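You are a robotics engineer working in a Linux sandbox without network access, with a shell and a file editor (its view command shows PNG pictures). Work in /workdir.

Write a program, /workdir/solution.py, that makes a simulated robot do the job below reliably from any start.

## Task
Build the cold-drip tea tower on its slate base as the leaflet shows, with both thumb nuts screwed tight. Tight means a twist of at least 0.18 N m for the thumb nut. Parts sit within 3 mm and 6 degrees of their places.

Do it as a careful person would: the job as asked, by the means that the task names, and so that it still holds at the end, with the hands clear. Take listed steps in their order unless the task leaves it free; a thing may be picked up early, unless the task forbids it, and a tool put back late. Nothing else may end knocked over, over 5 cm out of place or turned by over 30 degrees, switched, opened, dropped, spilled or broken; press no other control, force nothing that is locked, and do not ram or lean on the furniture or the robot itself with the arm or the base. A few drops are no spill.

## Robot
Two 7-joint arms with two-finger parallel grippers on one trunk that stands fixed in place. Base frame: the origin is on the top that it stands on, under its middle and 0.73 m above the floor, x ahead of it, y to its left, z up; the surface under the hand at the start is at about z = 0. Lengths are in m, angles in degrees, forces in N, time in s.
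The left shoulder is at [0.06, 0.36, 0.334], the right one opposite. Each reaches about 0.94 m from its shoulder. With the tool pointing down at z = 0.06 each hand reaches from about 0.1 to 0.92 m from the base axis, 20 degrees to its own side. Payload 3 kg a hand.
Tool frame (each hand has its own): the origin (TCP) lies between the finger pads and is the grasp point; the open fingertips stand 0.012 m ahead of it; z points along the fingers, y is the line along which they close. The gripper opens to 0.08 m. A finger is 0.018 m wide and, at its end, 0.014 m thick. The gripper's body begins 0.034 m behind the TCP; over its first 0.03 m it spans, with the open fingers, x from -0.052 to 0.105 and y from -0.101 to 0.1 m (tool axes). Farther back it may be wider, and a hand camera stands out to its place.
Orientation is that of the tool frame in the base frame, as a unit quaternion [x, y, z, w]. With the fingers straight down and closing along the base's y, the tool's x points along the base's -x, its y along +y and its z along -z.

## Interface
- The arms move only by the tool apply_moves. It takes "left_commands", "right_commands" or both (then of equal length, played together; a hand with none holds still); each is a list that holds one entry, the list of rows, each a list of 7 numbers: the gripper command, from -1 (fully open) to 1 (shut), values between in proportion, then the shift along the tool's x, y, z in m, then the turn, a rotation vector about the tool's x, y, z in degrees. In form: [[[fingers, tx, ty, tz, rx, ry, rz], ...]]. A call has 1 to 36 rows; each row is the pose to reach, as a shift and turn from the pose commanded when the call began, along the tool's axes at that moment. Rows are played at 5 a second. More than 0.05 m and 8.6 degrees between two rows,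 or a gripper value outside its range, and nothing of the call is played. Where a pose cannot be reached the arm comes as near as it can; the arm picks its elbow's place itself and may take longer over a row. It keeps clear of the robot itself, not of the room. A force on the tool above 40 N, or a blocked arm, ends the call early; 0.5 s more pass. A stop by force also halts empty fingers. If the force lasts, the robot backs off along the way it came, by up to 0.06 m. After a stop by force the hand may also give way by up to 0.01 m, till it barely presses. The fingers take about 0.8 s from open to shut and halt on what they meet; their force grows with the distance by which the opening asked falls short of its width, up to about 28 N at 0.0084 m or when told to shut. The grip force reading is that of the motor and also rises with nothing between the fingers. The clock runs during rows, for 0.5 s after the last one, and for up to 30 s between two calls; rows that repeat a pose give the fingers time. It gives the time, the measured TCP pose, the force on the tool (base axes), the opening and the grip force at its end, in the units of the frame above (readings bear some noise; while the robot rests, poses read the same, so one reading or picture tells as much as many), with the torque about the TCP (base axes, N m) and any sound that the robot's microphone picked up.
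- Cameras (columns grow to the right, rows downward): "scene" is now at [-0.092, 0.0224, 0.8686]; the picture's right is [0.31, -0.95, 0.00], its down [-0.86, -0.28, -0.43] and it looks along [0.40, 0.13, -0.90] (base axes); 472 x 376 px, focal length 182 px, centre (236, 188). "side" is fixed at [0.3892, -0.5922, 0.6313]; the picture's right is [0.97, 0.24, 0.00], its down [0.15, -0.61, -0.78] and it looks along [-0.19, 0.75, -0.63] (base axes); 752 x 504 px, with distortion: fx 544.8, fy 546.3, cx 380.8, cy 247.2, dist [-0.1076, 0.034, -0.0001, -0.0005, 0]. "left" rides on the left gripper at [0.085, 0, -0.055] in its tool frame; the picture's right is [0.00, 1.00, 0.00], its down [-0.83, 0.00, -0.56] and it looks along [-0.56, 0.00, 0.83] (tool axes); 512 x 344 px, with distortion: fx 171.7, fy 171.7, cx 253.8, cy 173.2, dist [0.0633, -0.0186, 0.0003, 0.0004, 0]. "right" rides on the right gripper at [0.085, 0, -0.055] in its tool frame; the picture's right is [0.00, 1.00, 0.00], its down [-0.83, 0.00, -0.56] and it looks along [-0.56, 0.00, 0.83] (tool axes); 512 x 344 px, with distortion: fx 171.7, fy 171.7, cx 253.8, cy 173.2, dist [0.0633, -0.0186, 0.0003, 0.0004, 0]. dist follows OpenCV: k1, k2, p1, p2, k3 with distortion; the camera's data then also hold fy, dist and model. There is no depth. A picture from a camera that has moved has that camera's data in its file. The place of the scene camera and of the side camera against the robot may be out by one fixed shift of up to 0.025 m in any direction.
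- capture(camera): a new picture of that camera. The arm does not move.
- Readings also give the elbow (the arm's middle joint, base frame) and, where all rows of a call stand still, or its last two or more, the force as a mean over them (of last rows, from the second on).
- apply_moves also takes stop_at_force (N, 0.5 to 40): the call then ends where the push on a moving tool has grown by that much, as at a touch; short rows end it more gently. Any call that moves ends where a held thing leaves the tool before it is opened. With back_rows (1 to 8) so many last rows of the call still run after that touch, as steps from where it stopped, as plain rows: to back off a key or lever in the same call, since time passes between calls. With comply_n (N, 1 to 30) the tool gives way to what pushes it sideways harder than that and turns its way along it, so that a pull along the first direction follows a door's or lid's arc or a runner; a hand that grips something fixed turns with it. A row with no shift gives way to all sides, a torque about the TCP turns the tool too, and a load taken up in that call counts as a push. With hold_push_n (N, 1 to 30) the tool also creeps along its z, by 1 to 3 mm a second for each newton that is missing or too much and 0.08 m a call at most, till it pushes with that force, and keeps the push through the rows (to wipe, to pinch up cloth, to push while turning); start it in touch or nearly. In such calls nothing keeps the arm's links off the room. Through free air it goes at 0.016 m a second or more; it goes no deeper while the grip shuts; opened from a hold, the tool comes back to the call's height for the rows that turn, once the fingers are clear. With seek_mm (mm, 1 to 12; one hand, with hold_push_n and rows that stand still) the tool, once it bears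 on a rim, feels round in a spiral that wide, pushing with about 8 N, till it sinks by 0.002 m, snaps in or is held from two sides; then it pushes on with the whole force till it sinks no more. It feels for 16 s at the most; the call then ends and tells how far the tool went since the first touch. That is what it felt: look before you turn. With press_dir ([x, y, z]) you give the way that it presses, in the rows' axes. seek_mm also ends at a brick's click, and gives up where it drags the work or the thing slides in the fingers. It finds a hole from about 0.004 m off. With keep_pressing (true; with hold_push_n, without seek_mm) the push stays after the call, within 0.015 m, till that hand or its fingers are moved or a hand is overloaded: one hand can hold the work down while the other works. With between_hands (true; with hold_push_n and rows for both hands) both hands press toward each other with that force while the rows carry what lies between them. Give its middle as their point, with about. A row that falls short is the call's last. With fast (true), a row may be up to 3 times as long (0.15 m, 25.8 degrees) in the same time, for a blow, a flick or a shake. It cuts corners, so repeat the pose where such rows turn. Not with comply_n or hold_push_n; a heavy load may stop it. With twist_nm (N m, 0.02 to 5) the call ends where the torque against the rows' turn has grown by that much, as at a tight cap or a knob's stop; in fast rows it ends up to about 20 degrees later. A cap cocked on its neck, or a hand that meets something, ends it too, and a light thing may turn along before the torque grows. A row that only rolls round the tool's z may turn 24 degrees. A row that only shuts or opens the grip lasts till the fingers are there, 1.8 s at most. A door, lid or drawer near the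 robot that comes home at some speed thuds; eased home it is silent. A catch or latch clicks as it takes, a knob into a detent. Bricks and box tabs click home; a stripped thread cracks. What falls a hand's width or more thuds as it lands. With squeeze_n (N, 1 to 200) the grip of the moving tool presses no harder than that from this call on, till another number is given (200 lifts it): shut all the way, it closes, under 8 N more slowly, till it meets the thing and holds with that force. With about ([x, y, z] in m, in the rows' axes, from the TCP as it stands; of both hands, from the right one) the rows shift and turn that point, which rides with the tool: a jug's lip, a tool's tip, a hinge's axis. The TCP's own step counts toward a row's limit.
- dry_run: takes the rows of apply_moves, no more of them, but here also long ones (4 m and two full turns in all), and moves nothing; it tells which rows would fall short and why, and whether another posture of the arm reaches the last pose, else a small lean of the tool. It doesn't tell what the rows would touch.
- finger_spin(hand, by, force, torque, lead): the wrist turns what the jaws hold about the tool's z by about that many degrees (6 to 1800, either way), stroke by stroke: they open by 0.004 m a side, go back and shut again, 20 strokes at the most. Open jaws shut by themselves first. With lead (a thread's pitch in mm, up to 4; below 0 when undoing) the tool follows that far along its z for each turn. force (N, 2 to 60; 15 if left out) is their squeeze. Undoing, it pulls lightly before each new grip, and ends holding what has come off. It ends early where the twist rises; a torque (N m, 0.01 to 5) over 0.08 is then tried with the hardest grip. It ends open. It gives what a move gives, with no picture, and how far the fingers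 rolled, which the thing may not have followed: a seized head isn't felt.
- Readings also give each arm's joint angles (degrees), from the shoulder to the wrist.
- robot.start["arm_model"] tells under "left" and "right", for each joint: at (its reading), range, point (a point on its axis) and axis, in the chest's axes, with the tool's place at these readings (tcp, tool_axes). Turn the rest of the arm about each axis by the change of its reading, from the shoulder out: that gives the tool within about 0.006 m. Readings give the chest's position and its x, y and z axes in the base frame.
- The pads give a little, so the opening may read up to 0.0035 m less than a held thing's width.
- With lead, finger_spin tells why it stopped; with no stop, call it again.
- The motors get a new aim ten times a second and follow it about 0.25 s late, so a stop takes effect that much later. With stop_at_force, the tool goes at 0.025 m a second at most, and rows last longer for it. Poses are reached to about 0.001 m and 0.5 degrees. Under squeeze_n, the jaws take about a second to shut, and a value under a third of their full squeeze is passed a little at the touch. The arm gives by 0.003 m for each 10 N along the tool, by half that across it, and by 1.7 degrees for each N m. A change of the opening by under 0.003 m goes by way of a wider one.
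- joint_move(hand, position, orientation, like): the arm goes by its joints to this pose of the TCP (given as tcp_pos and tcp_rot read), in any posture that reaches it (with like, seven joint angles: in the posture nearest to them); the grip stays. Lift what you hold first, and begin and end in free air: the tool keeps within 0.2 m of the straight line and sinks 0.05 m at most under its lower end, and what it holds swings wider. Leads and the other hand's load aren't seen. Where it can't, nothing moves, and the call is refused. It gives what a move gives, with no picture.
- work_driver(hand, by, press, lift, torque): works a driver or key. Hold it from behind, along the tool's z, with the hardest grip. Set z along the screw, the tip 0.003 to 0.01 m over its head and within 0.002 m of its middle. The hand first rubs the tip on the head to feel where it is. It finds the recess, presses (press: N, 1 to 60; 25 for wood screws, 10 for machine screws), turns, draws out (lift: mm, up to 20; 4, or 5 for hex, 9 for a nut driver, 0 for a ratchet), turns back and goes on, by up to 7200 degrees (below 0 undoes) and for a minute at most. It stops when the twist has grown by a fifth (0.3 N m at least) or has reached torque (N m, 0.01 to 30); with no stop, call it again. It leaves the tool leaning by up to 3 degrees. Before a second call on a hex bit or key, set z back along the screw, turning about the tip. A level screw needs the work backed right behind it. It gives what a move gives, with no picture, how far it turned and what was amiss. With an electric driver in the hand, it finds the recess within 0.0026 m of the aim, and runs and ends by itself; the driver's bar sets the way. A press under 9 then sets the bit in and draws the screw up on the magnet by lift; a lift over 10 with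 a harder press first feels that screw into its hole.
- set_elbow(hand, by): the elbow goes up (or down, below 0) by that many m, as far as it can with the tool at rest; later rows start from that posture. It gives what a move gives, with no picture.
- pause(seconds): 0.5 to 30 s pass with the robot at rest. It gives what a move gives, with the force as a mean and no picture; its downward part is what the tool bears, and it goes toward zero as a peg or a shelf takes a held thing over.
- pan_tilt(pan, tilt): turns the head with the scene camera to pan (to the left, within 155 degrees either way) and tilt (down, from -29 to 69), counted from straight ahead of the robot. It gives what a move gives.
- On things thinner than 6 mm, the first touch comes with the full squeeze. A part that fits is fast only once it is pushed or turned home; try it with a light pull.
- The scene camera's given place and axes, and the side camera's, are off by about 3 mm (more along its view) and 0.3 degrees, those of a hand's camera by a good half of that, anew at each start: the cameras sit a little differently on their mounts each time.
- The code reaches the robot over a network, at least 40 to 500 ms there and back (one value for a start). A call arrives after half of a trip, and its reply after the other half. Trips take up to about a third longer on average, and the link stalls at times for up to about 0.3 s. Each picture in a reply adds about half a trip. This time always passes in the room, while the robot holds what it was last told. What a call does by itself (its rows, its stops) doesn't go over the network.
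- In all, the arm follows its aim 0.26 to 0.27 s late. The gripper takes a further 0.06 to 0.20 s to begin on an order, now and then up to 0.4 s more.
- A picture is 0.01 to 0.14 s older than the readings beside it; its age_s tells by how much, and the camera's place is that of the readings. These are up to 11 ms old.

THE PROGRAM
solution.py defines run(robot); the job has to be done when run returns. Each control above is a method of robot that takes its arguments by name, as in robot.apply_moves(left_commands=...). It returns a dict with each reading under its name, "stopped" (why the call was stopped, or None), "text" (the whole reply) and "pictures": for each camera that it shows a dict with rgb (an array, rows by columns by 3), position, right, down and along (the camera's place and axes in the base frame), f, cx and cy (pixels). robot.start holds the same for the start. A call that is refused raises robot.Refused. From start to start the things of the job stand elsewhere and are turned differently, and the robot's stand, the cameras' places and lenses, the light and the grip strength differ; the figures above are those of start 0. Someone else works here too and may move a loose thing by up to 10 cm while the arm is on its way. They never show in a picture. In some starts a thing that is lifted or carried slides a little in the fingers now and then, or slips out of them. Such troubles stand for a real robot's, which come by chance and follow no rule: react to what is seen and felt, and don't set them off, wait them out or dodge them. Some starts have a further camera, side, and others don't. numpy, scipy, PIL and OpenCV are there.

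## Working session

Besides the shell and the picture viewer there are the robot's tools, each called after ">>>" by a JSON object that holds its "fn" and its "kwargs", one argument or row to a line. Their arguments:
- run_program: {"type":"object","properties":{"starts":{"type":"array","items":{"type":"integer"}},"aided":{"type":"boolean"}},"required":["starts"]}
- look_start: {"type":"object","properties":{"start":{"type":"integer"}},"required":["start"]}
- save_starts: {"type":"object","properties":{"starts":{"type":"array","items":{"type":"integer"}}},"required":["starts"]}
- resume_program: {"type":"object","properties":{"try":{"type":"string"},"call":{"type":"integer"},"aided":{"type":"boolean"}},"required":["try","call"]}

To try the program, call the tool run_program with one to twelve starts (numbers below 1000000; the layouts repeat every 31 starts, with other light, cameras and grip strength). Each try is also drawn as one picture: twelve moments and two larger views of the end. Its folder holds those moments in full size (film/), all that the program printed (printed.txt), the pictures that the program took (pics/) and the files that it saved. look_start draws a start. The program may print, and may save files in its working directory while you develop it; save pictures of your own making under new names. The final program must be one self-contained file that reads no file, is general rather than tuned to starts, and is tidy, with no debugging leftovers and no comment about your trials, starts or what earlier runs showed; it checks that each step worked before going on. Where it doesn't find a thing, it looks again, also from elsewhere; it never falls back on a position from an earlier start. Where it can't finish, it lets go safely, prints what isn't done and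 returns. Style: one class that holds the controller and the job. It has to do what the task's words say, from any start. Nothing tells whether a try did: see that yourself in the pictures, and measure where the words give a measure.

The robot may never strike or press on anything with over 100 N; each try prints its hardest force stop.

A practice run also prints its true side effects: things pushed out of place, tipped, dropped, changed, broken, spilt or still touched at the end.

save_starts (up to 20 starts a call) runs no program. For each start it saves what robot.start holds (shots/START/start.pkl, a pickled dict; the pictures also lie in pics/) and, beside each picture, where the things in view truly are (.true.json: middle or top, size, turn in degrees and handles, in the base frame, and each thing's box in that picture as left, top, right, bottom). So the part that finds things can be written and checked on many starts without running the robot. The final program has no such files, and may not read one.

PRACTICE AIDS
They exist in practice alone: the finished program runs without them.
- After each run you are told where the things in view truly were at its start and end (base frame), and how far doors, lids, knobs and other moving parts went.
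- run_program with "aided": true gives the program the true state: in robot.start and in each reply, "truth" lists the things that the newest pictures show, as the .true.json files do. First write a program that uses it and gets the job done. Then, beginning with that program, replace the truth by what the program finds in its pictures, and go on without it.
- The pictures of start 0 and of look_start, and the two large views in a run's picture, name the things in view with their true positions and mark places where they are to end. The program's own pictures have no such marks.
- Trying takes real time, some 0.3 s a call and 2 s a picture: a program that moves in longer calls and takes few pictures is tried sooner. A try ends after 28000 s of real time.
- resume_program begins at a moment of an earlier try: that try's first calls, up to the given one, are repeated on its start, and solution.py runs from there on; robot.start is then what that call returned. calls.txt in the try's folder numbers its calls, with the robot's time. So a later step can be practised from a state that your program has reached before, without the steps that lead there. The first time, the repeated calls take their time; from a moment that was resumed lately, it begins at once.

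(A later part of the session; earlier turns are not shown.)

```bash
cd /workdir && cat src/e_vision.py
```

```text
    # ------------------------------------------------------------------ pictures

    def project(self, view, points, mount=None):
        """Pixels of points in the base frame, allowing for how the camera sits on its mount."""
        mount = self.mount[view["hand"]] if mount is None else mount
        axes = cv2.Rodrigues(mount[3:])[0] @ np.array([view["right"], view["down"], view["along"]])
        local = (points @ axes.T - (axes @ view["position"] + mount[:3])).astype(points.dtype)
        depth = np.maximum(local[..., 2], 1e-4)
        x, y = local[..., 0] / depth, local[..., 1] / depth
        k1, k2, p1, p2, _ = map(float, view["dist"])
        square = np.minimum(x * x + y * y, 4.4)
        scale = 1 + square * (k1 + k2 * square) + 2 * np.clip(p1 * y + p2 * x, -0.01, 0.01)
        return np.stack([(x * scale + p2 * square) * view["f"] + view["cx"] - 0.5,
                         (y * scale + p1 * square) * view["fy"] + view["cy"] - 0.5], -1)

    @staticmethod
    def sample(image, pixels):
        """The image's values at an (n, m, 2) array of pixels; zero outside it."""
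        return cv2.remap(image, np.clip(pixels, -9, 9999).astype(np.float32), None, cv2.INTER_LINEAR)

    def develop(self, hand, picture, tool, opening):
        """Adds to a picture what the hand leaves free of it and how well each pixel matches each colour."""
        view = dict(picture, hand=hand, tool=tool, rgb=picture["rgb"].astype(np.float32))
        free = np.ones(view["rgb"].shape[:2], np.float32)
        for corners in HAND_HULLS:
            for side in (-1, 1):
                local = np.array([(x * half, side * (y + opening / 2), z) for half, y, z in corners for x in (-1, 1)])
                pixels = self.project(view, tool[0] + local @ tool[1].T)
                cv2.fillConvexPoly(free, cv2.convexHull(np.round(pixels).astype(np.int32)), 0)
        free[int(self.project(view, tool[0] + tool[1] @ PALM_EDGE)[1]):] = 0
        view["free"] = cv2.erode(free, np.ones((3, 3)), borderValue=0)

        logs = np.log(cv2.GaussianBlur(view["rgb"], (0, 0), 0.6) + 6)
        tints = np.dstack([logs[..., 0] - logs[..., 1], logs[..., 2] - logs[..., 1], logs.mean(2)])
        spots = self.project(view, np.stack(np.meshgrid(np.arange(0, .56, .005), np.arange(-.42, .62, .005), 0.0), -1)[:, :, 0])
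        ground = self.sample(tints, spots)[self.sample(view["free"], spots) > 0.9]
        greenish = ground[(ground[:, 0] < -0.03) & (ground[:, 1] < -0.06)]
        tints -= np.median(greenish if len(greenish) > 50 else ground, axis=0)
        groove = cv2.morphologyEx(tints[..., 2], cv2.MORPH_BLACKHAT, np.ones((23, 23)))
        bare = (np.abs(tints[..., 0] - 0.01) < 0.06) & (np.abs(tints[..., 1] + 0.06) < 0.12) & (groove < 0.2) & (free > 0)
        bare = cv2.erode(bare.astype(np.float32), np.ones((3, 3)))[..., None]
        table = cv2.stackBlur(bare * tints, (61, 61)) / (cv2.stackBlur(bare, (61, 61))[..., None] + 0.01)
        red, blue, light = np.moveaxis(tints - table, 2, 0)

        def above(values, low, high):
            return np.clip((values - low) / (high - low), 0, 1)

        neutral = above(blue + 0.5 * red, 0.07, 0.15) * above(red, -0.03, 0.03) * above(red, 0.27, 0.2)
        colours = {
            "wood": above(red, 0.15, 0.3) * above(red + 0.5 * blue, 0.04, 0.14),
            "brass": above(blue, -0.12, -0.3) * above(red, 0.06, 0.14) * above(red + 0.5 * blue, 0.22, 0.12),
            "cork": above(red, 0.07, 0.15) * above(blue, 0.06, 0) * above(blue, -0.45, -0.3) * above(red, 0.42, 0.32),
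            "green": above(red, -0.06, -0.2) * above(blue, 0.04, -0.02),
            "blue": above(blue - red, 0.12, 0.3) * above(red, 0.03, -0.03) * above(blue, 0.02, 0.1),
            "grey": neutral * above(light, 0.1, -0.1),
            "white": neutral * above(light, 0, 0.2),
            "paper": above(red, 0.04, 0.09) * above(red, 0.3, 0.22) * above(blue, -0.06, 0),
            "dark": above(groove, 0.1, 0.6),
            "table": above(np.abs(red), 0.11, 0.06) * above(blue, 0.1, 0.05) * above(blue, -0.3, -0.2),
        }
        colours["solid"] = np.maximum(colours["grey"], np.maximum(colours["brass"], above(light, -0.7, -1.1)))
        view["colours"] = {name: (image * view["free"]).astype(np.float32) for name, image in colours.items()}
        return view

    def likeness(self, kind, views, spots, foot=0.0):
        """How much the pictures look like the thing at each of the spots (x, y, yaw), and how many of them show it."""
        cos, sin = (f(np.radians(spots[:, 2:])).astype(np.float32) for f in (np.cos, np.sin))
        product, shown = np.ones((len(views), len(spots))), np.ones((len(views), len(spots)))
        for colour, share, *sizes in SIGNS[kind][2]:
            x, half_x, half_y, radius, height = np.array(sizes) / 1000
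            loop = self.loop(x, half_x, half_y, radius, int(6 + 250 * (radius + half_x + half_y))).astype(np.float32)
            points = np.empty((len(spots), len(loop), 3), np.float32)
            points[..., 0] = spots[:, :1] + cos * loop[:, 0] - sin * loop[:, 1]
            points[..., 1] = spots[:, 1:2] + sin * loop[:, 0] + cos * loop[:, 1]
            points[..., 2] = foot + height
            for i, view in enumerate(views):
                pixels = self.project(view, points)
                free = self.sample(view["free"], pixels).sum(1)
                mean = self.sample(view["colours"][colour], pixels).sum(1) / (free + 1e-3)
                product[i] *= np.clip(mean / share + (share < 0), 0.04, 1)
                shown[i] = np.minimum(shown[i], (free / len(loop)) ** 2)
        count = shown.sum(0)
        return (np.sqrt(product) * shown).sum(0) / (count + 0.15), count

    def search(self, kind, views, window, avoid=(), count=1):
        """The likeliest spots for the thing in a window (left, right, low y, high y), as (likeness, spot)."""
        step, yaws, _ = SIGNS[kind]
        step /= 1000
        grid = np.stack(np.meshgrid(np.arange(window[0], window[1], step), np.arange(window[2], window[3], step), yaws), -1)
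        spots = grid.reshape(-1, 3)
        spots = spots[self.distance(spots * (1, 1, 0) + 0.005 * UP, avoid) > 0.008]
        scores = np.concatenate([self.likeness(kind, views, part)[0] for part in np.array_split(spots, len(spots) // 3000 + 1)])
        fine = np.linspace(-1, 1, 7)
        nudges = np.stack(np.meshgrid(fine * step, fine * step, fine * (yaws[1] - yaws[0]) if yaws[1:] else 0), -1).reshape(-1, 3)
        found = []
        for _ in range(count + 3):
            near = spots[np.argmax(scores)] + nudges
            values = self.likeness(kind, views, near)[0]
            spot = np.average(near, axis=0, weights=np.exp(60 * (values - values.max())))
            found.append((values.max(), spot))
            scores[np.linalg.norm(spots[:, :2] - spot[:2], axis=1) < 0.027] = 0
        return sorted(found, key=lambda item: -item[0])[:count]

    # ------------------------------------------------------------------ outlines

    @staticmethod
    def loop(x, half_x, half_y, radius, count):
        """Evenly spaced points round a rectangle with rounded corners, in the plane z = 0."""
        angle = np.linspace(0.001, 2 * np.pi + 0.001, 241)
        normal = np.column_stack([np.cos(angle), np.sin(angle), 0 * angle])
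        path = np.sign(normal) * (half_x, half_y, 0) + radius * normal + (x, 0, 0)
        length = np.r_[0, np.cumsum(np.linalg.norm(np.diff(path, axis=0), axis=1))]
        return np.column_stack([np.interp((np.arange(count) + 0.3) / count * length[-1], length, c) for c in path.T])

    @staticmethod
    def covered(drums, eye, points, before=False):
        """Whether the rays from the eye through the points meet the drums; with before, ahead of the points."""
        feet, tops = drums[:, 4], drums[:, 5]
        levels = np.concatenate([feet + 1e-6, tops - 1e-6, np.arange(feet.min() + 1e-4, tops.max(), 0.0025)])
        rays = points - eye
        spots = eye[:2] + rays[:, None, :2] * ((levels - eye[2]) / rays[:, 2:])[..., None]
        inside = np.zeros(spots.shape[:2], bool)
        for x, half_x, half_y, radius, foot, top in drums[np.argsort(drums[:, 3] < 0, kind="stable")]:
            span = (levels > foot) & (levels < top)
            gap = np.hypot(np.maximum(np.abs(spots[:, span, 0] - x) - half_x, 0), np.maximum(np.abs(spots[:, span, 1]) - half_y, 0))
            inside[:, span] = inside[:, span] | (gap <= radius) if radius >= 0 else inside[:, span] & (gap > -radius)
        return (inside & (levels > points[:, 2:] + 0.001) if before else inside).any(1)

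    def outline(self, drums, eye):
        """Points on the outline of the drums as seen from the eye, and their outward directions."""
        points, tangents = [], []
        for x, half_x, half_y, radius, foot, top in drums:
            radius = abs(radius)
            rim = self.loop(x, half_x, half_y, radius, int(30 + 1500 * radius + 1000 * (half_x + half_y)))
            along = np.roll(rim, 1, axis=0) - np.roll(rim, -1, axis=0)
            for z in (foot, top):
                points.append(rim + z * UP)
                tangents.append(along)
            away = np.hypot(eye[0] - x, eye[1])
            if away > radius and not half_x:
                heights = np.arange(foot + 0.002, top, 0.003)
                for angle in np.arctan2(eye[1], eye[0] - x) + np.arccos(radius / away) * np.array([-1, 1]):
                    points.append(np.outer(heights, UP) + (x + radius * np.cos(angle), radius * np.sin(angle), 0))
                    tangents.append(np.tile(UP, (len(heights), 1)))
        points = np.vstack(points)
        across = np.cross(np.vstack(tangents), points - eye)
        across /= np.linalg.norm(across, axis=1, keepdims=True)
        sign = self.covered(drums, eye, points - 3e-4 * across) * 1.0 - self.covered(drums, eye, points + 3e-4 * across)
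        return points[sign != 0], (across * sign[:, None])[sign != 0]

    def edges(self, shape, place, view, reach):
        """For the outline of a shape at a place: its points, the edge pixels found near them, normals and weights."""
        steps = np.arange(-reach - 3, reach + 3.1, 0.5)
        eye = place[1].T @ (view["position"] - place[0])
        found = [np.zeros((0, 8))]
        for colour, drums in shape.items():
            points, across = self.outline(np.array(drums) / 1000, eye)
            # The slate's lower edges are lost in its shadow.
            shown = (points[:, 2] > 0.019) | (colour != "grey")
            for other in shape:
                if other not in (colour, "dark"):
                    shown &= ~self.covered(np.array(shape[other]) / 1000, eye, points, before=True)
            if not shown.any():
                continue
            points, across = points[shown], across[shown]
            pixels = self.project(view, place[0] + points @ place[1].T)
            normals = self.project(view, place[0] + (points + 1e-4 * across) @ place[1].T) - pixels
            normals /= np.linalg.norm(normals, axis=1, keepdims=True) + 1e-9
            lines = pixels[:, None] + steps[:, None] * normals[:, None]
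            rgb, match, free = (self.sample(image, lines) for image in (view["rgb"], view["colours"][colour], view["free"]))
            slope = np.linalg.norm(rgb[:, 4:-2] - rgb[:, 2:-4], axis=2) / (rgb.mean((1, 2))[:, None] + 30)
            gate = np.clip(match[:, :-6] - match[:, 6:], 0, 1) * (np.minimum(free[:, :-6], free[:, 6:]) > 0.9)
            offsets = steps[3:-3]
            best = np.argmax(np.minimum(slope, 0.5) * gate * np.exp(-0.5 * (offsets / reach) ** 2), axis=1)
            offset = offsets[best]
            for _ in range(3):
                pull = slope ** 3 * np.exp(-0.5 * ((offsets - offset[:, None]) / 0.9) ** 2) + 1e-12
                offset = pull @ offsets / pull.sum(1)
            each = np.arange(len(best))
            weight = np.minimum(2 * gate[each, best], 1) * np.minimum(slope[each, best] / 0.15, 1)
            seen = free[:, len(steps) // 2] > 0.9
            found.append(np.column_stack([points, pixels + offset[:, None] * normals, normals, weight])[seen])
        return np.vstack(found)

    @staticmethod
    def shifted(place, change, pivot):
        """A place (origin, axes) after a shift and a turn about a pivot, all in its own frame."""
        turn = cv2.Rodrigues(change[3:6])[0]
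        return place[0] + place[1] @ (change[:3] + pivot - turn @ pivot), place[1] @ turn

    def fit(self, shape, place, views, slack, reaches=(5, 2.5, 2), pivot=np.zeros(3), calibrate=False):
        """Moves a shape, within the slack of each of its six freedoms, till its outline lies on the pictures' edges.

        Returns the place and the share of the outline that was met.  With calibrate, the cameras' mounts move too.
        """
        spread = np.concatenate([slack, [0.5, 0.5], np.tile(MOUNT_SLACK, 2) * calibrate])
        change = np.zeros(len(spread))

        def misses(change, edges):
            origin, axes = self.shifted(place, change, pivot)
            parts = []
            for view, edge in zip(views, edges):
                i = HANDS.index(view["hand"])
                pixels = self.project(view, origin + edge[:, :3] @ axes.T, self.mount[view["hand"]] + change[8 + 6 * i:14 + 6 * i])
                parts.append(((edge[:, 3:5] - pixels) * edge[:, 5:7]).sum(1) - change[6 + i])
            return np.concatenate(parts)

        loose = np.flatnonzero(spread)
        mounts = dict(self.mount)
        for reach in reaches:
            self.mount = {hand: mounts[hand] + change[8 + 6 * i:14 + 6 * i] for i, hand in enumerate(HANDS)}
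            edges = [self.edges(shape, self.shifted(place, change, pivot), view, reach) for view in views]
            self.mount = mounts
            weights = np.concatenate([edge[:, 7] for edge in edges])
            miss = misses(change, edges)
            slopes = np.column_stack([miss - misses(change + 0.01 * spread * (np.arange(len(spread)) == i), edges)
                                      for i in loose]) * 100
            step = np.zeros(len(loose))
            for width in np.geomspace(reach, 0.35 * reach, 5):
                trust = weights / (1 + ((miss - slopes @ step) / width) ** 2) ** 2
                step = np.linalg.solve((slopes.T * trust) @ slopes + np.eye(len(loose)),
                                       (slopes.T * trust) @ miss - change[loose] / spread[loose])
            change[loose] += step * spread[loose]
        self.mount = {hand: mounts[hand] + change[8 + 6 * i:14 + 6 * i] for i, hand in enumerate(HANDS)}
        met = weights * (np.abs(miss - slopes @ step) < 1)
        return self.shifted(place, change, pivot), met.sum() / max(len(met), 30)
```

```bash
cd /workdir && cat src/f_world.py
```

```text
    # ------------------------------------------------------------------ what stands where

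    def standing(self, spot, foot=0.0):
        """The place (origin, axes) of an upright thing at a spot (x, y, yaw)."""
        return np.array([spot[0], spot[1], foot]), self.turn("z", np.radians(spot[2]))

    @staticmethod
    def spot_of(place):
        return np.array([*place[0][:2], np.degrees(np.arctan2(place[1][1, 0], place[1][0, 0]))])

    def seat(self, along):
        """The spot that lies so far along the base from its middle."""
        return self.base + along * self.turn("z", np.radians(self.base[2]))[:, 0]

    @staticmethod
    def bulk(kind, spot, foot=0.0):
        radius, height = PARTS[kind][:2]
        return [(*spot, 0, 0, radius, foot, foot + height)] + [(*spot, .07, 0, .017, foot, foot + height)] * (kind == "yoke")

    def fixtures(self):
        """The wall, the next table, the leaflet as a stack of slabs, and the base with all that is on it."""
        solids = [(0.3, -1.1, 0, 0.6, 0.5, 0, 0, 0.2), (1.22 if self.leaflet is None else self.leaflet[0] + 0.62, 0, 0, 0.5, 2, 0, 0, 2)]
        if self.leaflet is None:
            return solids + [(.64 + .28 * z, .1, 0, .15 - .28 * z, .45, 0, 0, z + .0265) for z in np.arange(.1, .26, .0265)]
        x, y, yaw = self.leaflet
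        solids += [(x + .28 * z, y, yaw, .0965 - .28 * z, .22, 0, 0, z + .0265) for z in np.arange(0, .26, .0265)]
        if self.base is not None:
            solids += [(*self.base, .1, .06, 0, 0, .02)] + [(*self.seat(along), 0, 0, .004, 0, .139) for along in (-.07, .07)]
            for kind, along, _, foot in self.built:
                solids += self.bulk(kind, self.seat(along), foot)
        return solids

    def clutter(self, but=None):
        return [solid for part in self.loose if part is not but for solid in self.bulk(part["kind"], part["spot"])]

    def parking(self, hand):
        point = np.array([-0.05, 0.78 * SIDE[hand], 0.36])
        return point, self.bearing(hand, point)

    def surroundings(self, hand, but=None):
        """All that the hand could meet while the other one is parked."""
        other = HANDS[hand == "left"]
        point, yaw = self.parking(other)
        parked = self.posture(other, point[None], np.array([yaw]), np.zeros(1))[0]
        return self.robot_solids(hand, parked) + self.fixtures() + self.clutter(but)

    # ------------------------------------------------------------------ getting about

    def give_up(self, hand, point, rot, why):
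        """Keeps later plans away from a pose that the hand could not get to."""
        self.barred.append((hand, point, rot))
        raise RuntimeError(f"the {hand} hand did not get through: {why}")

    def straighten(self, hand):
        """Brings the elbow back upright in small steps, with the tool at rest."""
        point, rot = self.pose(hand)
        yaw, lean = self.yaw_and_lean(rot)
        goal, room = self.posture(hand, point[None], np.array([yaw]), np.array([lean]))
        steps = int(np.abs(goal[0] - self.joints(hand)).max() / 0.7 + 0.5) if room[0] > 0 else 0
        for like in np.degrees(np.linspace(self.joints(hand), goal[0], steps + 1)[1:]):
            try:
                self.call("joint_move", hand=hand, position=point.tolist(), like=like.tolist(),
                          orientation=Rotation.from_matrix(rot).as_quat().tolist())
            except self.robot.Refused:
                return

    def travel(self, hand, point, yaw, lean=0.0):
        """Goes to the pose over the top of anything that may stand on the table."""
        ceiling = 0.14 if self.base is None else 0.08
        solids = self.robot_solids(hand) + self.fixtures() + [(.3, .1, 0, .45, .6, 0, 0, ceiling)]
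        for _ in range(2):
            way = self.route(hand, point, yaw, lean, solids)
            stopped = self.play(hand, way + way[-1:] * 2) if way else "no way"
            if stopped not in (None, "no way", "not there"):
                raise RuntimeError(f"the {hand} hand was held up: {stopped}")
            self.straighten(hand)
            if not stopped:
                return
        self.give_up(hand, point, self.attitude(yaw, lean), stopped)

    def park(self, hand):
        point, yaw = self.parking(hand)
        if np.linalg.norm(self.pose(hand)[0] - point) > 0.03:
            self.travel(hand, point, yaw)

    def use(self, hand):
        self.park(HANDS[hand == "left"])

    def settle(self, hand, point, rot, tip=np.zeros(3)):
        """Goes straight to the pose, then shifts away what is left over at a tip that rides with the tool."""
        goal = point + rot @ tip
        if Rotation.from_matrix(self.pose(hand)[1].T @ rot).magnitude() < 0.007:
            rot = self.pose(hand)[1]
        for _ in range(4):
            now = self.pose(hand)
            miss = goal - now[0] - now[1] @ tip
            if np.linalg.norm(miss * (1, 1, 0.5)) < 0.0007 and np.allclose(rot, now[1], atol=0.007):
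                return
            stopped = self.play(hand, self.line(now, (goal - rot @ tip, rot), 0.015))
            if stopped not in (None, "not there"):
                raise RuntimeError(f"the {hand} hand was held up: {stopped}")
            if Rotation.from_matrix(self.pose(hand)[1].T @ rot).magnitude() < 0.012:
                rot = self.pose(hand)[1]
        if np.linalg.norm(goal - self.pose(hand)[0] - self.pose(hand)[1] @ tip) > 0.002:
            self.give_up(hand, point, rot, "not there")

    def rise(self, hand, by):
        stopped = self.slide(hand, self.pose(hand)[0] + by * UP, step=0.015)
        if stopped not in (None, "not there"):
            raise RuntimeError(f"the {hand} hand could not rise: {stopped}")

    def grip(self, hand, opening, **options):
        self.opening[hand] = opening
        self.play(hand, [self.pose(hand)], **options)

    # ------------------------------------------------------------------ looking

    def view(self, hand):
        picture = self.call("capture", camera=hand)["pictures"][hand]
        return self.develop(hand, picture, self.pose(hand), self.state[hand + "_grip_width"])

    def view_from(self, hand, eye, yaw, lean, target):
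        """A list with a picture of the target, from as near to the asked place as the arm can go; empty if it can't."""
        out, swing, leans = (grid.ravel() for grid in np.meshgrid(np.arange(-.15, .16, .05), np.arange(-60, 61, 20),
                                                                  (0, 10, 22, 34, 46)))
        eyes = eye + np.outer(out, self.turn("z", np.radians(self.bearing(hand, eye)))[:, 0])
        rots = self.attitude(yaw + swing, leans)
        points = eyes - rots @ CAMERA[0]
        rays = (target - eyes) / np.linalg.norm(target - eyes, axis=1, keepdims=True)
        aside = np.degrees(np.arccos(np.clip((rays * (rots @ CAMERA[1])).sum(1), -1, 1)))
        joints, room = self.posture(hand, points, yaw + swing, leans)
        gaps = self.clearance(hand, joints, self.surroundings(hand), 0.08)
        cost = 300 * np.abs(out) + 0.5 * np.abs(swing) + 0.3 * np.abs(leans - lean) + 2 * np.maximum(aside - 26, 0)
        cost[(room < 5) | (gaps < 0.03) | (aside > 40) | (points[:, 2] < 0.125)] = np.inf
        best = np.argmin(cost)
        if np.isinf(cost[best]):
            return []
        self.use(hand)
        self.opening[hand] = 0.08
        try:
            self.travel(hand, points[best], yaw + swing[best], leans[best])
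        except RuntimeError:
            return []
        return [self.view(hand)]

    def overview(self, hand, shift=0.0):
        views = []
        for x, y, yaw in SURVEY[hand]:
            views += self.view_from(hand, np.array([x - shift, y + shift, 0.42]), yaw + 500 * shift, 34, np.array([x, y, 0]))
        return views

    def take_stock(self, views):
        """Finds the leaflet, the base and all parts that are not yet built in; returns the kinds that are missing."""
        avoid = self.robot_solids("left")[:19]
        if self.leaflet is None:
            score, spot = self.search("leaflet", views, (.45, .8, -.35, .55))[0]
            if score < 0.4:
                return ["leaflet"]
            self.leaflet = spot
        if self.base is None:
            score, spot = self.search("base", views, TABLE, avoid + self.fixtures())[0]
            if score < 0.5:
                return ["base"]
            self.base = self.spot_of(self.fit(SHAPES["base"], self.standing(spot), views, FLAT * 5)[0])
        avoid += self.fixtures() + [(*self.leaflet + (.15, 0, 0), .2, .21, 0, 0, .1)]
        self.loose, missing = [], []
        for kind in PARTS:
            count = sum(step[0] == kind for step in STEPS[len(self.built):])
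            decoys = [(*spot, 0, 0, 0.01, 0, 0.01) for what, spot in self.decoys if what == kind]
            for score, spot in self.search(kind, views, TABLE, avoid + decoys + self.clutter(), count) if count else []:
                if score > 0.4:
                    self.loose.append({"kind": kind, "spot": spot})
                else:
                    missing.append(kind)
        return missing

    def survey(self):
        """Looks over the table, and again from elsewhere while something is missing."""
        views = []
        for shift in (0, 0.06, -0.06):
            for hand in HANDS:
                views += self.overview(hand, shift)
            missing = self.take_stock(views)
            if not missing:
                return
        if self.base is None:
            raise RuntimeError(f"the {missing[0]} was not found")

    def calibrate(self, hand):
        """Learns how the hand's camera sits on its mount, from pictures of the base out of three directions."""
        views, middle = [], np.array([*self.base[:2], 0.02])
        for swing, height, lean in ((-90, 0.28, 10), (0, 0.22, 0), (90, 0.28, 10)):
            yaw = self.bearing(hand, middle) + swing
            views += self.view_from(hand, middle + self.turn("z", np.radians(yaw)) @ (-0.04, 0, height), yaw, lean, middle)
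        if views:
            self.find_base(views)
            place, _ = self.fit(SHAPES["base"], self.standing(self.base), views, FLAT + STEADY, calibrate=True)
            self.base = self.spot_of(place)

    def tower(self):
        """The shape of the base with all that is on it."""
        shape = {colour: list(drums) for colour, drums in SHAPES["base"].items()}
        for kind, along, _, level in self.built:
            for colour, drums in SHAPES[kind].items():
                shape.setdefault(colour, []).extend(np.add(drums, 1000 * np.array([along, 0, 0, 0, level, level])))
        return shape

    def past_load(self, view):
        """The view without what the held part hides."""
        if not self.held:
            return view
        origin, axes = self.joined(view["tool"], self.held["place"])
        free = view["free"].copy()
        for *_, half_x, half_y, radius, foot, top in self.bulk(self.held["part"]["kind"], np.zeros(3)):
            corners = np.vstack([self.loop(0, half_x, half_y, radius + 0.001, 40) + z * UP for z in (foot, top)])
            cv2.fillConvexPoly(free, cv2.convexHull(np.round(self.project(view, origin + corners @ axes.T)).astype(np.int32)), 0)
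        return dict(view, free=free)

    def find_base(self, views):
        """Brings the base's spot up to date, also if it has been moved."""
        shape, views = self.tower(), [self.past_load(view) for view in views]
        place, met = self.fit(shape, self.standing(self.base), views, FLAT)
        if met < 0.3:
            x, y, yaw = self.base
            spot = self.search("base", views, (x - .13, x + .13, y - .13, y + .13))[0][1]
            spot[2] = yaw + (spot[2] - yaw + 90) % 180 - 90
            other, better = self.fit(shape, self.standing(spot), views, FLAT * 5, (9, 5, 2.5, 2))
            if better > met + 0.1:
                place, met = other, better
        self.note("basemet", met)
        if met < 0.15:
            raise RuntimeError("the base is not where it was")
        self.base = self.spot_of(place)

    def find(self, part, views):
        """Brings a loose part's spot up to date; returns whether the pictures show it."""
        kind, (x, y, yaw) = part["kind"], part["spot"]
        avoid = self.robot_solids("left")[:19] + self.fixtures() + self.clutter(part)
        for reach in (0.012, 0.13):
            found = self.search(kind, views, (x - reach, x + reach, y - reach, y + reach), avoid)
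            fits = []
            for score, spot in found + [(0, part["spot"].copy())]:
                spot[2] = yaw + (spot[2] - yaw + 90) % 180 - 90
                fits.append((*self.fit(SHAPES[kind], self.standing(spot), views, FLAT * 2), score))
            place, met, score = max(fits, key=lambda item: item[1] + 0.1 * item[2])
            self.note("seen", kind, reach, met, score)
            if met > (0.25 if score > 0.35 else 0.5):
                part["spot"] = self.spot_of(place)
                return True
        return False
```

```bash
cd /workdir && cat src/g_job.py src/h_main.py
```

```text
    # ------------------------------------------------------------------ planning

    @staticmethod
    def holds(kind, lean):
        """The ways to hold a part: where the grip is on it (in the axes of the tool's yaw), and the yaws against it."""
        angle = np.radians(abs(lean))
        height = PARTS[kind][2] + 0.012 * np.cos(angle) + 0.009 * np.sin(angle)
        if kind != "yoke":
            return [(np.array([0, 0, height]), np.arange(0.0, 360, 10))]
        return [(np.array([0, aside, height]), np.array([skew, skew + 180.0]))
                for skew in (0, 20, -20, 40, -40) for aside in (-0.0325, 0.0325)]

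    def merits(self, hand, kind, offset, yaws, lean, spot, feet, solids):
        """For each yaw, how well the hand can hold the part at a spot over a span of heights; below 0 if it can't."""
        grips = np.array([*spot[:2], 0]) + self.turn("z", np.radians(yaws)) @ offset
        points = np.vstack([grips + foot * UP for foot in np.linspace(*feet, 4)])
        joints, room = self.posture(hand, points, np.tile(yaws, 4), np.full(len(points), float(lean)))
        gap = self.clearance(hand, joints, solids, self.gape(kind)).reshape(4, -1).min(0)
        room = room.reshape(4, -1).min(0)
        comfort = np.minimum(gap, 0.04) + 0.0005 * np.minimum(room, 25) - 2e-5 * np.abs(self.twist(hand, grips, yaws))
        return np.minimum(np.minimum(gap / 0.015, (room - 2) / 8), 1 + comfort)

    def stance(self, hand, kind, hold, lean, spot, feet, solids):
        merits = self.merits(hand, kind, hold[0], spot[2] + hold[1], lean, spot, feet, solids)
        return merits.max(), hold[1][np.argmax(merits)]

    @staticmethod
    def gape(kind):
        return min(PARTS[kind][3] + 0.02, 0.08)

    def around_seat(self, hand, part, step):
        """The surroundings of a step's seat, without what is stacked under it."""
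        seat = self.seat(step[1])[:2]
        return [solid for solid in self.surroundings(hand, part)
                if self.distance(np.array([*seat, solid[7]]), [solid]) > 0.04 * (solid[7] < step[3] + 0.001)]

    def approach(self, step):
        """The height of a part's foot from which it comes straight down onto its seat."""
        return max(step[2], 0.145) + 0.02

    def plan(self, part, step):
        """Chooses hand and hold, and whether the part goes to its seat or first to a handier spot on the table."""
        kind, seat, feet = part["kind"], self.seat(step[1]), (step[3], self.approach(step))
        options, upright = [], {hand: -9 for hand in HANDS}
        for lean in LEANS:
            for hand in HANDS:
                here, there = self.surroundings(hand, part), self.around_seat(hand, part, step)
                for rank, hold in enumerate(self.holds(kind, lean)):
                    pick, pick_yaw = self.stance(hand, kind, hold, lean, part["spot"], (0, LIFT), here)
                    put, put_yaw = self.stance(hand, kind, hold, lean, seat, feet, there) if pick > 0 or not lean else (-9, 0)
                    if not lean:
                        upright[hand] = max(upright[hand], put)
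                    elif abs(lean) > (25 if kind == "thumb nut" else 35):
                        put = -9
                    option = dict(hand=hand, lean=lean, hold=hold, pick_yaw=pick_yaw, put_yaw=put_yaw, relay=None)
                    options.append((pick, put, 0.006 * abs(lean) + 0.02 * (rank // 2), option))
            merit, option = max(((min(pick, put) + 0.1 * (pick + put) - cost, option) for pick, put, cost, option in options),
                                key=lambda item: item[0])
            if merit > 0.95:
                return option
        placer = max(HANDS, key=upright.get)
        for pick, _, cost, other in sorted(options, key=lambda item: item[2] - item[0])[:4]:
            if pick > 0.15 and 1.2 * min(pick, upright[placer]) - cost - 0.35 > merit:
                relay = self.relay_spot(part, other, placer)
                if relay:
                    return dict(other, relay=relay[0], put_yaw=relay[1])
        if merit < 0.1:
            raise RuntimeError(f"the {kind} is out of reach")
        return option

    def relay_spot(self, part, plan, placer):
        """A free spot on the table, and a yaw, at which the planned hold can set the part down for the placer."""
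        kind, hand = part["kind"], plan["hand"]
        spots = np.stack(np.meshgrid(np.arange(.12, .6, .02), np.arange(-.3, .52, .02), 0.0), -1).reshape(-1, 3)
        space = self.distance(spots + 0.01 * UP, self.surroundings(hand, part)) - (0.087 if kind == "yoke" else PARTS[kind][0])
        reach = np.linalg.norm(spots[:, :2] - SHOULDER[placer][:2], axis=1)
        scores = np.minimum(space, 0.08) - np.maximum(np.abs(reach - 0.53) - 0.15, 0)
        scores -= 0.03 * np.linalg.norm(spots[:, :2] - part["spot"][:2], axis=1) + (space < 0.015)
        best = (0.15, None)
        for _ in range(16):
            spot = spots[np.argmax(scores)]
            scores[np.linalg.norm(spots - spot, axis=1) < 0.05] = -9
            for yaw in (0, 45, 90, 135) if kind == "yoke" else (0,):
                spot = np.array([*spot[:2], yaw])
                put, put_yaw = self.stance(hand, kind, plan["hold"], plan["lean"], spot, (0, LIFT), self.surroundings(hand, part))
                pick = max(self.stance(placer, kind, hold, 0, spot, (0, LIFT), self.surroundings(placer, part))[0]
                           for hold in self.holds(kind, 0)[:2])
                if min(put, pick) > best[0]:
                    best = (min(put, pick), (spot, put_yaw))
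            if best[0] > 1 or scores.max() < -0.5:
                break
        return best[1]

    def tool_at(self, plan, spot, yaw, foot):
        """The tool's pose when the planned hold has the part at a spot."""
        yaw = spot[2] + yaw
        point = np.array([*spot[:2], foot]) + self.turn("z", np.radians(yaw)) @ plan["hold"][0]
        return point, self.attitude(yaw, plan["lean"])

    def go_over(self, plan, spot, yaw, foot):
        self.travel(plan["hand"], self.tool_at(plan, spot, yaw, foot)[0], spot[2] + yaw, plan["lean"])

    # ------------------------------------------------------------------ picking up

    def pick(self, part, plan):
        """Takes the part and lifts it; returns False if it has been moved and needs a new plan."""
        kind, hand, yaw = part["kind"], plan["hand"], plan["pick_yaw"]
        planned = part["spot"].copy()
        self.use(hand)
        self.opening[hand] = self.gape(kind)
        self.go_over(plan, planned, yaw, LIFT)
        for foot in (0.03, None):
            if not self.find(part, [self.view(hand)]):
                self.decoys.append((kind, part["spot"]))
                raise RuntimeError(f"the {kind} is not where it was")
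            if np.linalg.norm((part["spot"] - planned) * (1, 1, 0.0015)) > 0.01:
                self.rise(hand, LIFT - 0.03 if foot is None else 0)
                return False
            self.settle(hand, *self.tool_at(plan, part["spot"], yaw, 0.03))
        point, rot = self.tool_at(plan, part["spot"], yaw, 0)
        if self.sink(hand, point[2], 0.003):
            raise RuntimeError(f"the fingers met something beside the {kind}")
        self.settle(hand, point, rot)
        self.grip(hand, 0, squeeze_n=200)
        if abs(self.state[hand + "_grip_width"] - PARTS[kind][3]) > 0.004:
            raise RuntimeError(f"the fingers did not close on the {kind}")
        self.note_hold(hand, part, plan)
        self.rise(hand, LIFT)
        return True

    def note_hold(self, hand, part, plan):
        """Notes where the part is between the fingers while it still stands on the table."""
        kind, view = part["kind"], self.view(hand)
        point, rot = view["tool"]
        spot = part["spot"].copy()
        if kind != "yoke":
            spot[:2] -= rot[:2, 1] * ((spot[:2] - point[:2]) @ rot[:2, 1])
            spot[2] = self.yaw_and_lean(rot)[0]
        place = self.standing(spot)
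        if kind == "yoke":
            place = self.fit(SHAPES[kind], place, [view], FLAT)[0]
        self.held = dict(hand=hand, part=part, plan=plan, place=self.within(view["tool"], place))
        self.held["seen"] = self.in_fingers(view, self.held["place"])[0]
        radius, height = PARTS[kind][:2]
        if kind == "yoke":
            balls = [((x, 0, 0.007), 0.017) for x in (-.07, -.04, .04, .07)] + [((0, y, 0.007), 0.017) for y in (-.022, .022)]
        else:
            balls = [((x * radius, y * radius, z), 0.3 * radius) for z in np.linspace(0.3 * radius, height - 0.3 * radius, 3)
                     for x, y in ((.7, 0), (-.7, 0), (0, .7), (0, -.7))]
        origin, axes = self.held["place"]
        self.load[hand] = [(*(origin + axes @ centre), size) for centre, size in balls]

    @staticmethod
    def within(frame, place):
        """A place as seen from a frame."""
        return frame[1].T @ (place[0] - frame[0]), frame[1].T @ place[1]

    @staticmethod
    def joined(frame, place):
        """A place given in a frame, as seen from outside."""
        return frame[0] + frame[1] @ place[0], frame[1] @ place[1]

    def in_fingers(self, view, place):
        """The held part's place in the tool's frame, as the picture shows it, and the share of its outline that is met."""
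        kind = self.held["part"]["kind"]
        slack = np.array([.002, .0003, .002, .003, .03, 0]) + (kind == "yoke") * np.array([0, .001, 0, .03, 0, .05])
        place, met = self.fit(SHAPES[kind], self.joined(view["tool"], place), [view], slack,
                              pivot=-place[1].T @ place[0])
        return self.within(view["tool"], place), met

    # ------------------------------------------------------------------ putting down

    def sink(self, hand, height, step, force=3):
        """Goes straight down to a height; returns whether it touched something on the way."""
        return self.slide(hand, [*self.pose(hand)[0][:2], height], step=step, stop_at_force=force) not in (None, "not there")

    def lower(self, hand, foot, step=0.002, force=3):
        """Lowers the held part till its foot is at a height; returns whether it touched something on the way."""
        return self.sink(hand, self.pose(hand)[0][2] + foot - self.foot(hand), step, force)

    def push_home(self, hand, entry, home):
        """Lowers the held part as long as it keeps going; returns whether it came to rest at its home height."""
        if entry - home > 0.015 and not self.lower(hand, entry - 0.008):
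            self.lower(hand, home + 0.006, 0.004, force=10)
        last = np.inf
        while self.lower(hand, home - 0.006, force=4):
            foot = self.foot(hand)
            self.note("lowered", foot - home)
            if foot < home + 0.0015 or foot > last - 0.0007:
                return foot < home + 0.0025
            last = foot
        raise RuntimeError("the part met nothing at its seat")

    def carry(self, hand, spot, foot):
        """Brings the held part's foot right over a spot, with the part upright."""
        self.settle(hand, *self.aim(hand, spot, foot), tip=self.held["place"][0])

    def release(self, hand):
        self.load[hand] = self.held = None
        self.grip(hand, min(self.state[hand + "_grip_width"] + 0.014, 0.08))

    def aim(self, hand, spot, foot):
        """The tool's pose, at about its present yaw, that has the held part upright at a spot."""
        origin, axes = self.held["place"]
        yaw = self.spot_of((origin, self.pose(hand)[1] @ axes))[2]
        if self.held["part"]["kind"] == "yoke":
            yaw += (spot[2] - yaw + 90) % 180 - 90
        rot = self.turn("z", np.radians(yaw)) @ axes.T
        return np.array([*spot[:2], foot]) - rot @ origin, rot

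    def foot(self, hand):
        return self.joined(self.pose(hand), self.held["place"])[0][2]

    def check_hold(self, view):
        """Follows the part if it has slid in the fingers."""
        seen, met = self.in_fingers(view, self.held["seen"])
        change = self.within(self.held["seen"], seen)
        self.note("hold", met, change)
        if self.held["part"]["kind"] in ("pillar", "yoke"):
            self.held.update(seen=seen, place=self.joined(self.held["place"], change))

    def set_down(self, plan):
        hand, part, spot = plan["hand"], self.held["part"], plan["relay"]
        self.go_over(plan, spot, plan["put_yaw"], LIFT)
        self.check_hold(self.view(hand))
        self.carry(hand, spot, LIFT)
        if not self.lower(hand, 0.012, 0.005):
            self.lower(hand, -0.005)
        if self.foot(hand) > 0.006:
            raise RuntimeError(f"the {part['kind']} met something on its way down")
        self.release(hand)
        part["spot"] = spot
        self.rise(hand, LIFT)

    def insert(self, plan, step):
        """Lines the held part up with its seat and lowers it home, feeling round for the way in if need be."""
        kind, along, entry, rest = step
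        hand = plan["hand"]
        self.go_over(plan, self.seat(along), plan["put_yaw"], self.approach(step))
        view = self.view(hand)
        self.find_base([view])
        self.check_hold(view)
        self.carry(hand, self.seat(along), self.approach(step))
        for nudge in NUDGES:
            self.carry(hand, self.seat(along), entry + 0.008)
            view = self.view(hand)
            self.find_base([view])
            self.check_hold(view)
            spot = self.seat(along) + (*nudge, 0)
            self.carry(hand, spot, entry + 0.007)
            if self.push_home(hand, entry, rest):
                return
            self.rise(hand, entry + 0.008 - self.foot(hand))
        raise RuntimeError(f"the {kind} did not go in")

    def note(self, *what):
        pass

    # ------------------------------------------------------------------ the nuts

    def stroke(self, hand, step):
        """The yaw from which the hand can turn furthest clockwise on a nut, and how far."""
        seat = self.seat(step[1])
        yaws = self.bearing(hand, seat) - 45 * SIDE[hand] + np.arange(130, -131, -10)
        good = self.merits(hand, step[0], np.zeros(3), yaws, 0, seat, (NUT_GRIP, 0.2), self.around_seat(hand, None, step)) > 0.9
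        bounds = np.flatnonzero(np.diff(np.r_[0, good, 0])).reshape(-1, 2)
        first, end = bounds[np.argmax(np.diff(bounds))] if len(bounds) else (0, 1)
        return yaws[first], min(yaws[first] - yaws[end - 1], 170)

    def roll(self, hand, angle, pace, height=None, **options):
        """Turns the tool clockwise about its own axis, or back; returns why it was stopped, or None."""
        point, rot = self.pose(hand)
        climb = 0 if height is None else height - point[2]
        shares = np.linspace(0, 1, int(abs(angle) / pace) + 2)[1:]
        return self.play(hand, [(point + t * climb * UP, rot @ self.turn("z", np.radians(t * angle))) for t in shares], **options)

    def wind_back(self, hand, yaw):
        """Rolls the open fingers back round the nut for the next stroke."""
        self.opening[hand] = 0.04
        self.roll(hand, -((yaw - self.yaw_and_lean(self.pose(hand)[1])[0] + 60) % 360 - 60), 22, NUT_GRIP)

    def tighten(self, hand, yaw):
        """Twists the nut with the hardest grip; returns whether the wrist felt it resist well over what is asked."""
        for twist in (0.36, 0.27):
            self.wind_back(hand, yaw)
            self.grip(hand, 0, squeeze_n=200)
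            stopped = self.roll(hand, 40, 2, twist_nm=twist)
            self.grip(hand, 0.04)
            self.note("tighten", twist, stopped)
            if stopped and "torque grew" in stopped:
                return True
        return False

    def screw(self, step, last):
        """Runs a nut that sits on its rod down stroke by stroke, and tightens it."""
        strokes = {hand: self.stroke(hand, step) for hand in HANDS}
        hand = max(HANDS, key=lambda hand: strokes[hand][1] + 60 * (hand == last))
        yaw, span = strokes[hand]
        if span < 30:
            raise RuntimeError("there is no room to turn the thumb nut")
        self.use(hand)
        self.opening[hand] = 0.046
        self.travel(hand, np.array([*self.seat(step[1])[:2], 0.19]), yaw)
        self.find_base([self.view(hand)])
        self.settle(hand, np.array([*self.seat(step[1])[:2], 0.17]), self.attitude(yaw))
        if self.sink(hand, NUT_GRIP, 0.003):
            raise RuntimeError("the fingers met something beside the thumb nut")
        self.settle(hand, np.array([*self.seat(step[1])[:2], NUT_GRIP]), self.attitude(yaw))
        turned = 0
        while turned < 4000:
            reply = self.call("finger_spin", hand=hand, by=float(span), lead=LEAD, force=10, torque=0.25)
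            turned += reply.get("fingers rolled", 0)
            if "hold nothing" in str(reply["stopped"]):
                self.built.pop()
                raise RuntimeError("the thumb nut is not on its rod")
            if (reply["stopped"] or turned > 2400) and self.tighten(hand, yaw):
                self.built[-1] = (*step[:3], NUT_TIGHT)
                self.note("turned", turned)
                self.rise(hand, 0.06)
                self.note("placed", self.view(hand))
                return
            turned += 30 * bool(reply["stopped"])
            self.wind_back(hand, yaw)
        raise RuntimeError("the thumb nut did not get tight")

    # ------------------------------------------------------------------ the job

    def add(self, step):
        """Takes a part to its seat, or to a handier spot on the table; returns the hand that did it."""
        kind = step[0]
        parts = [part for part in self.loose if part["kind"] == kind]
        if not parts:
            raise RuntimeError(f"the {kind} was not found")
        part = min(parts, key=lambda part: np.linalg.norm(part["spot"][:2] - self.seat(step[1])[:2]))
        plan = self.plan(part, step)
        hand = plan["hand"]
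        self.note("plan", step, part, plan)
        if not self.pick(part, plan):
            return hand
        if plan["relay"] is not None:
            self.set_down(plan)
            return hand
        self.insert(plan, step)
        self.release(hand)
        self.loose = [other for other in self.loose if other is not part]
        self.built.append(step)
        self.rise(hand, max(0.06, 0.17 - self.pose(hand)[0][2]))
        self.note("placed", self.view(hand))
        return hand

    def loose_nut(self):
        return bool(self.built) and self.built[-1][0] == "thumb nut" and self.built[-1][3] > NUT_TIGHT

    def recover(self):
        """Puts back what is held, takes the hands up and looks over the table anew."""
        if self.held:
            plan = self.held["plan"]
            self.rise(plan["hand"], max(0.16 - self.foot(plan["hand"]), 0))
            self.set_down(dict(plan, relay=self.held["part"]["spot"], put_yaw=plan["pick_yaw"]))
        for hand in HANDS:
            if self.state[hand + "_gripper_force"] > 3 and self.state[hand + "_grip_width"] > 0.003:
                self.release(hand)
            self.rise(hand, max(0.22 - self.pose(hand)[0][2], 0))
        self.survey()

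    def build(self):
        hand, setbacks, shaken = None, 0, False
        for hand in HANDS:
            self.rise(hand, max(0.36 - self.pose(hand)[0][2], 0))
        self.survey()
        for hand in reversed(HANDS):
            self.calibrate(hand)
        for _ in range(60):
            try:
                if shaken:
                    self.recover()
                    shaken = False
                if self.loose_nut():
                    self.screw(self.built[-1], hand)
                elif len(self.built) < len(STEPS):
                    hand = self.add(STEPS[len(self.built)])
                else:
                    break
            except RuntimeError as trouble:
                print("setback:", trouble)
                self.note("setback", trouble)
                setbacks, shaken = setbacks + 1, True
                if setbacks > 5:
                    break
        for hand in HANDS:
            self.park(hand)
```

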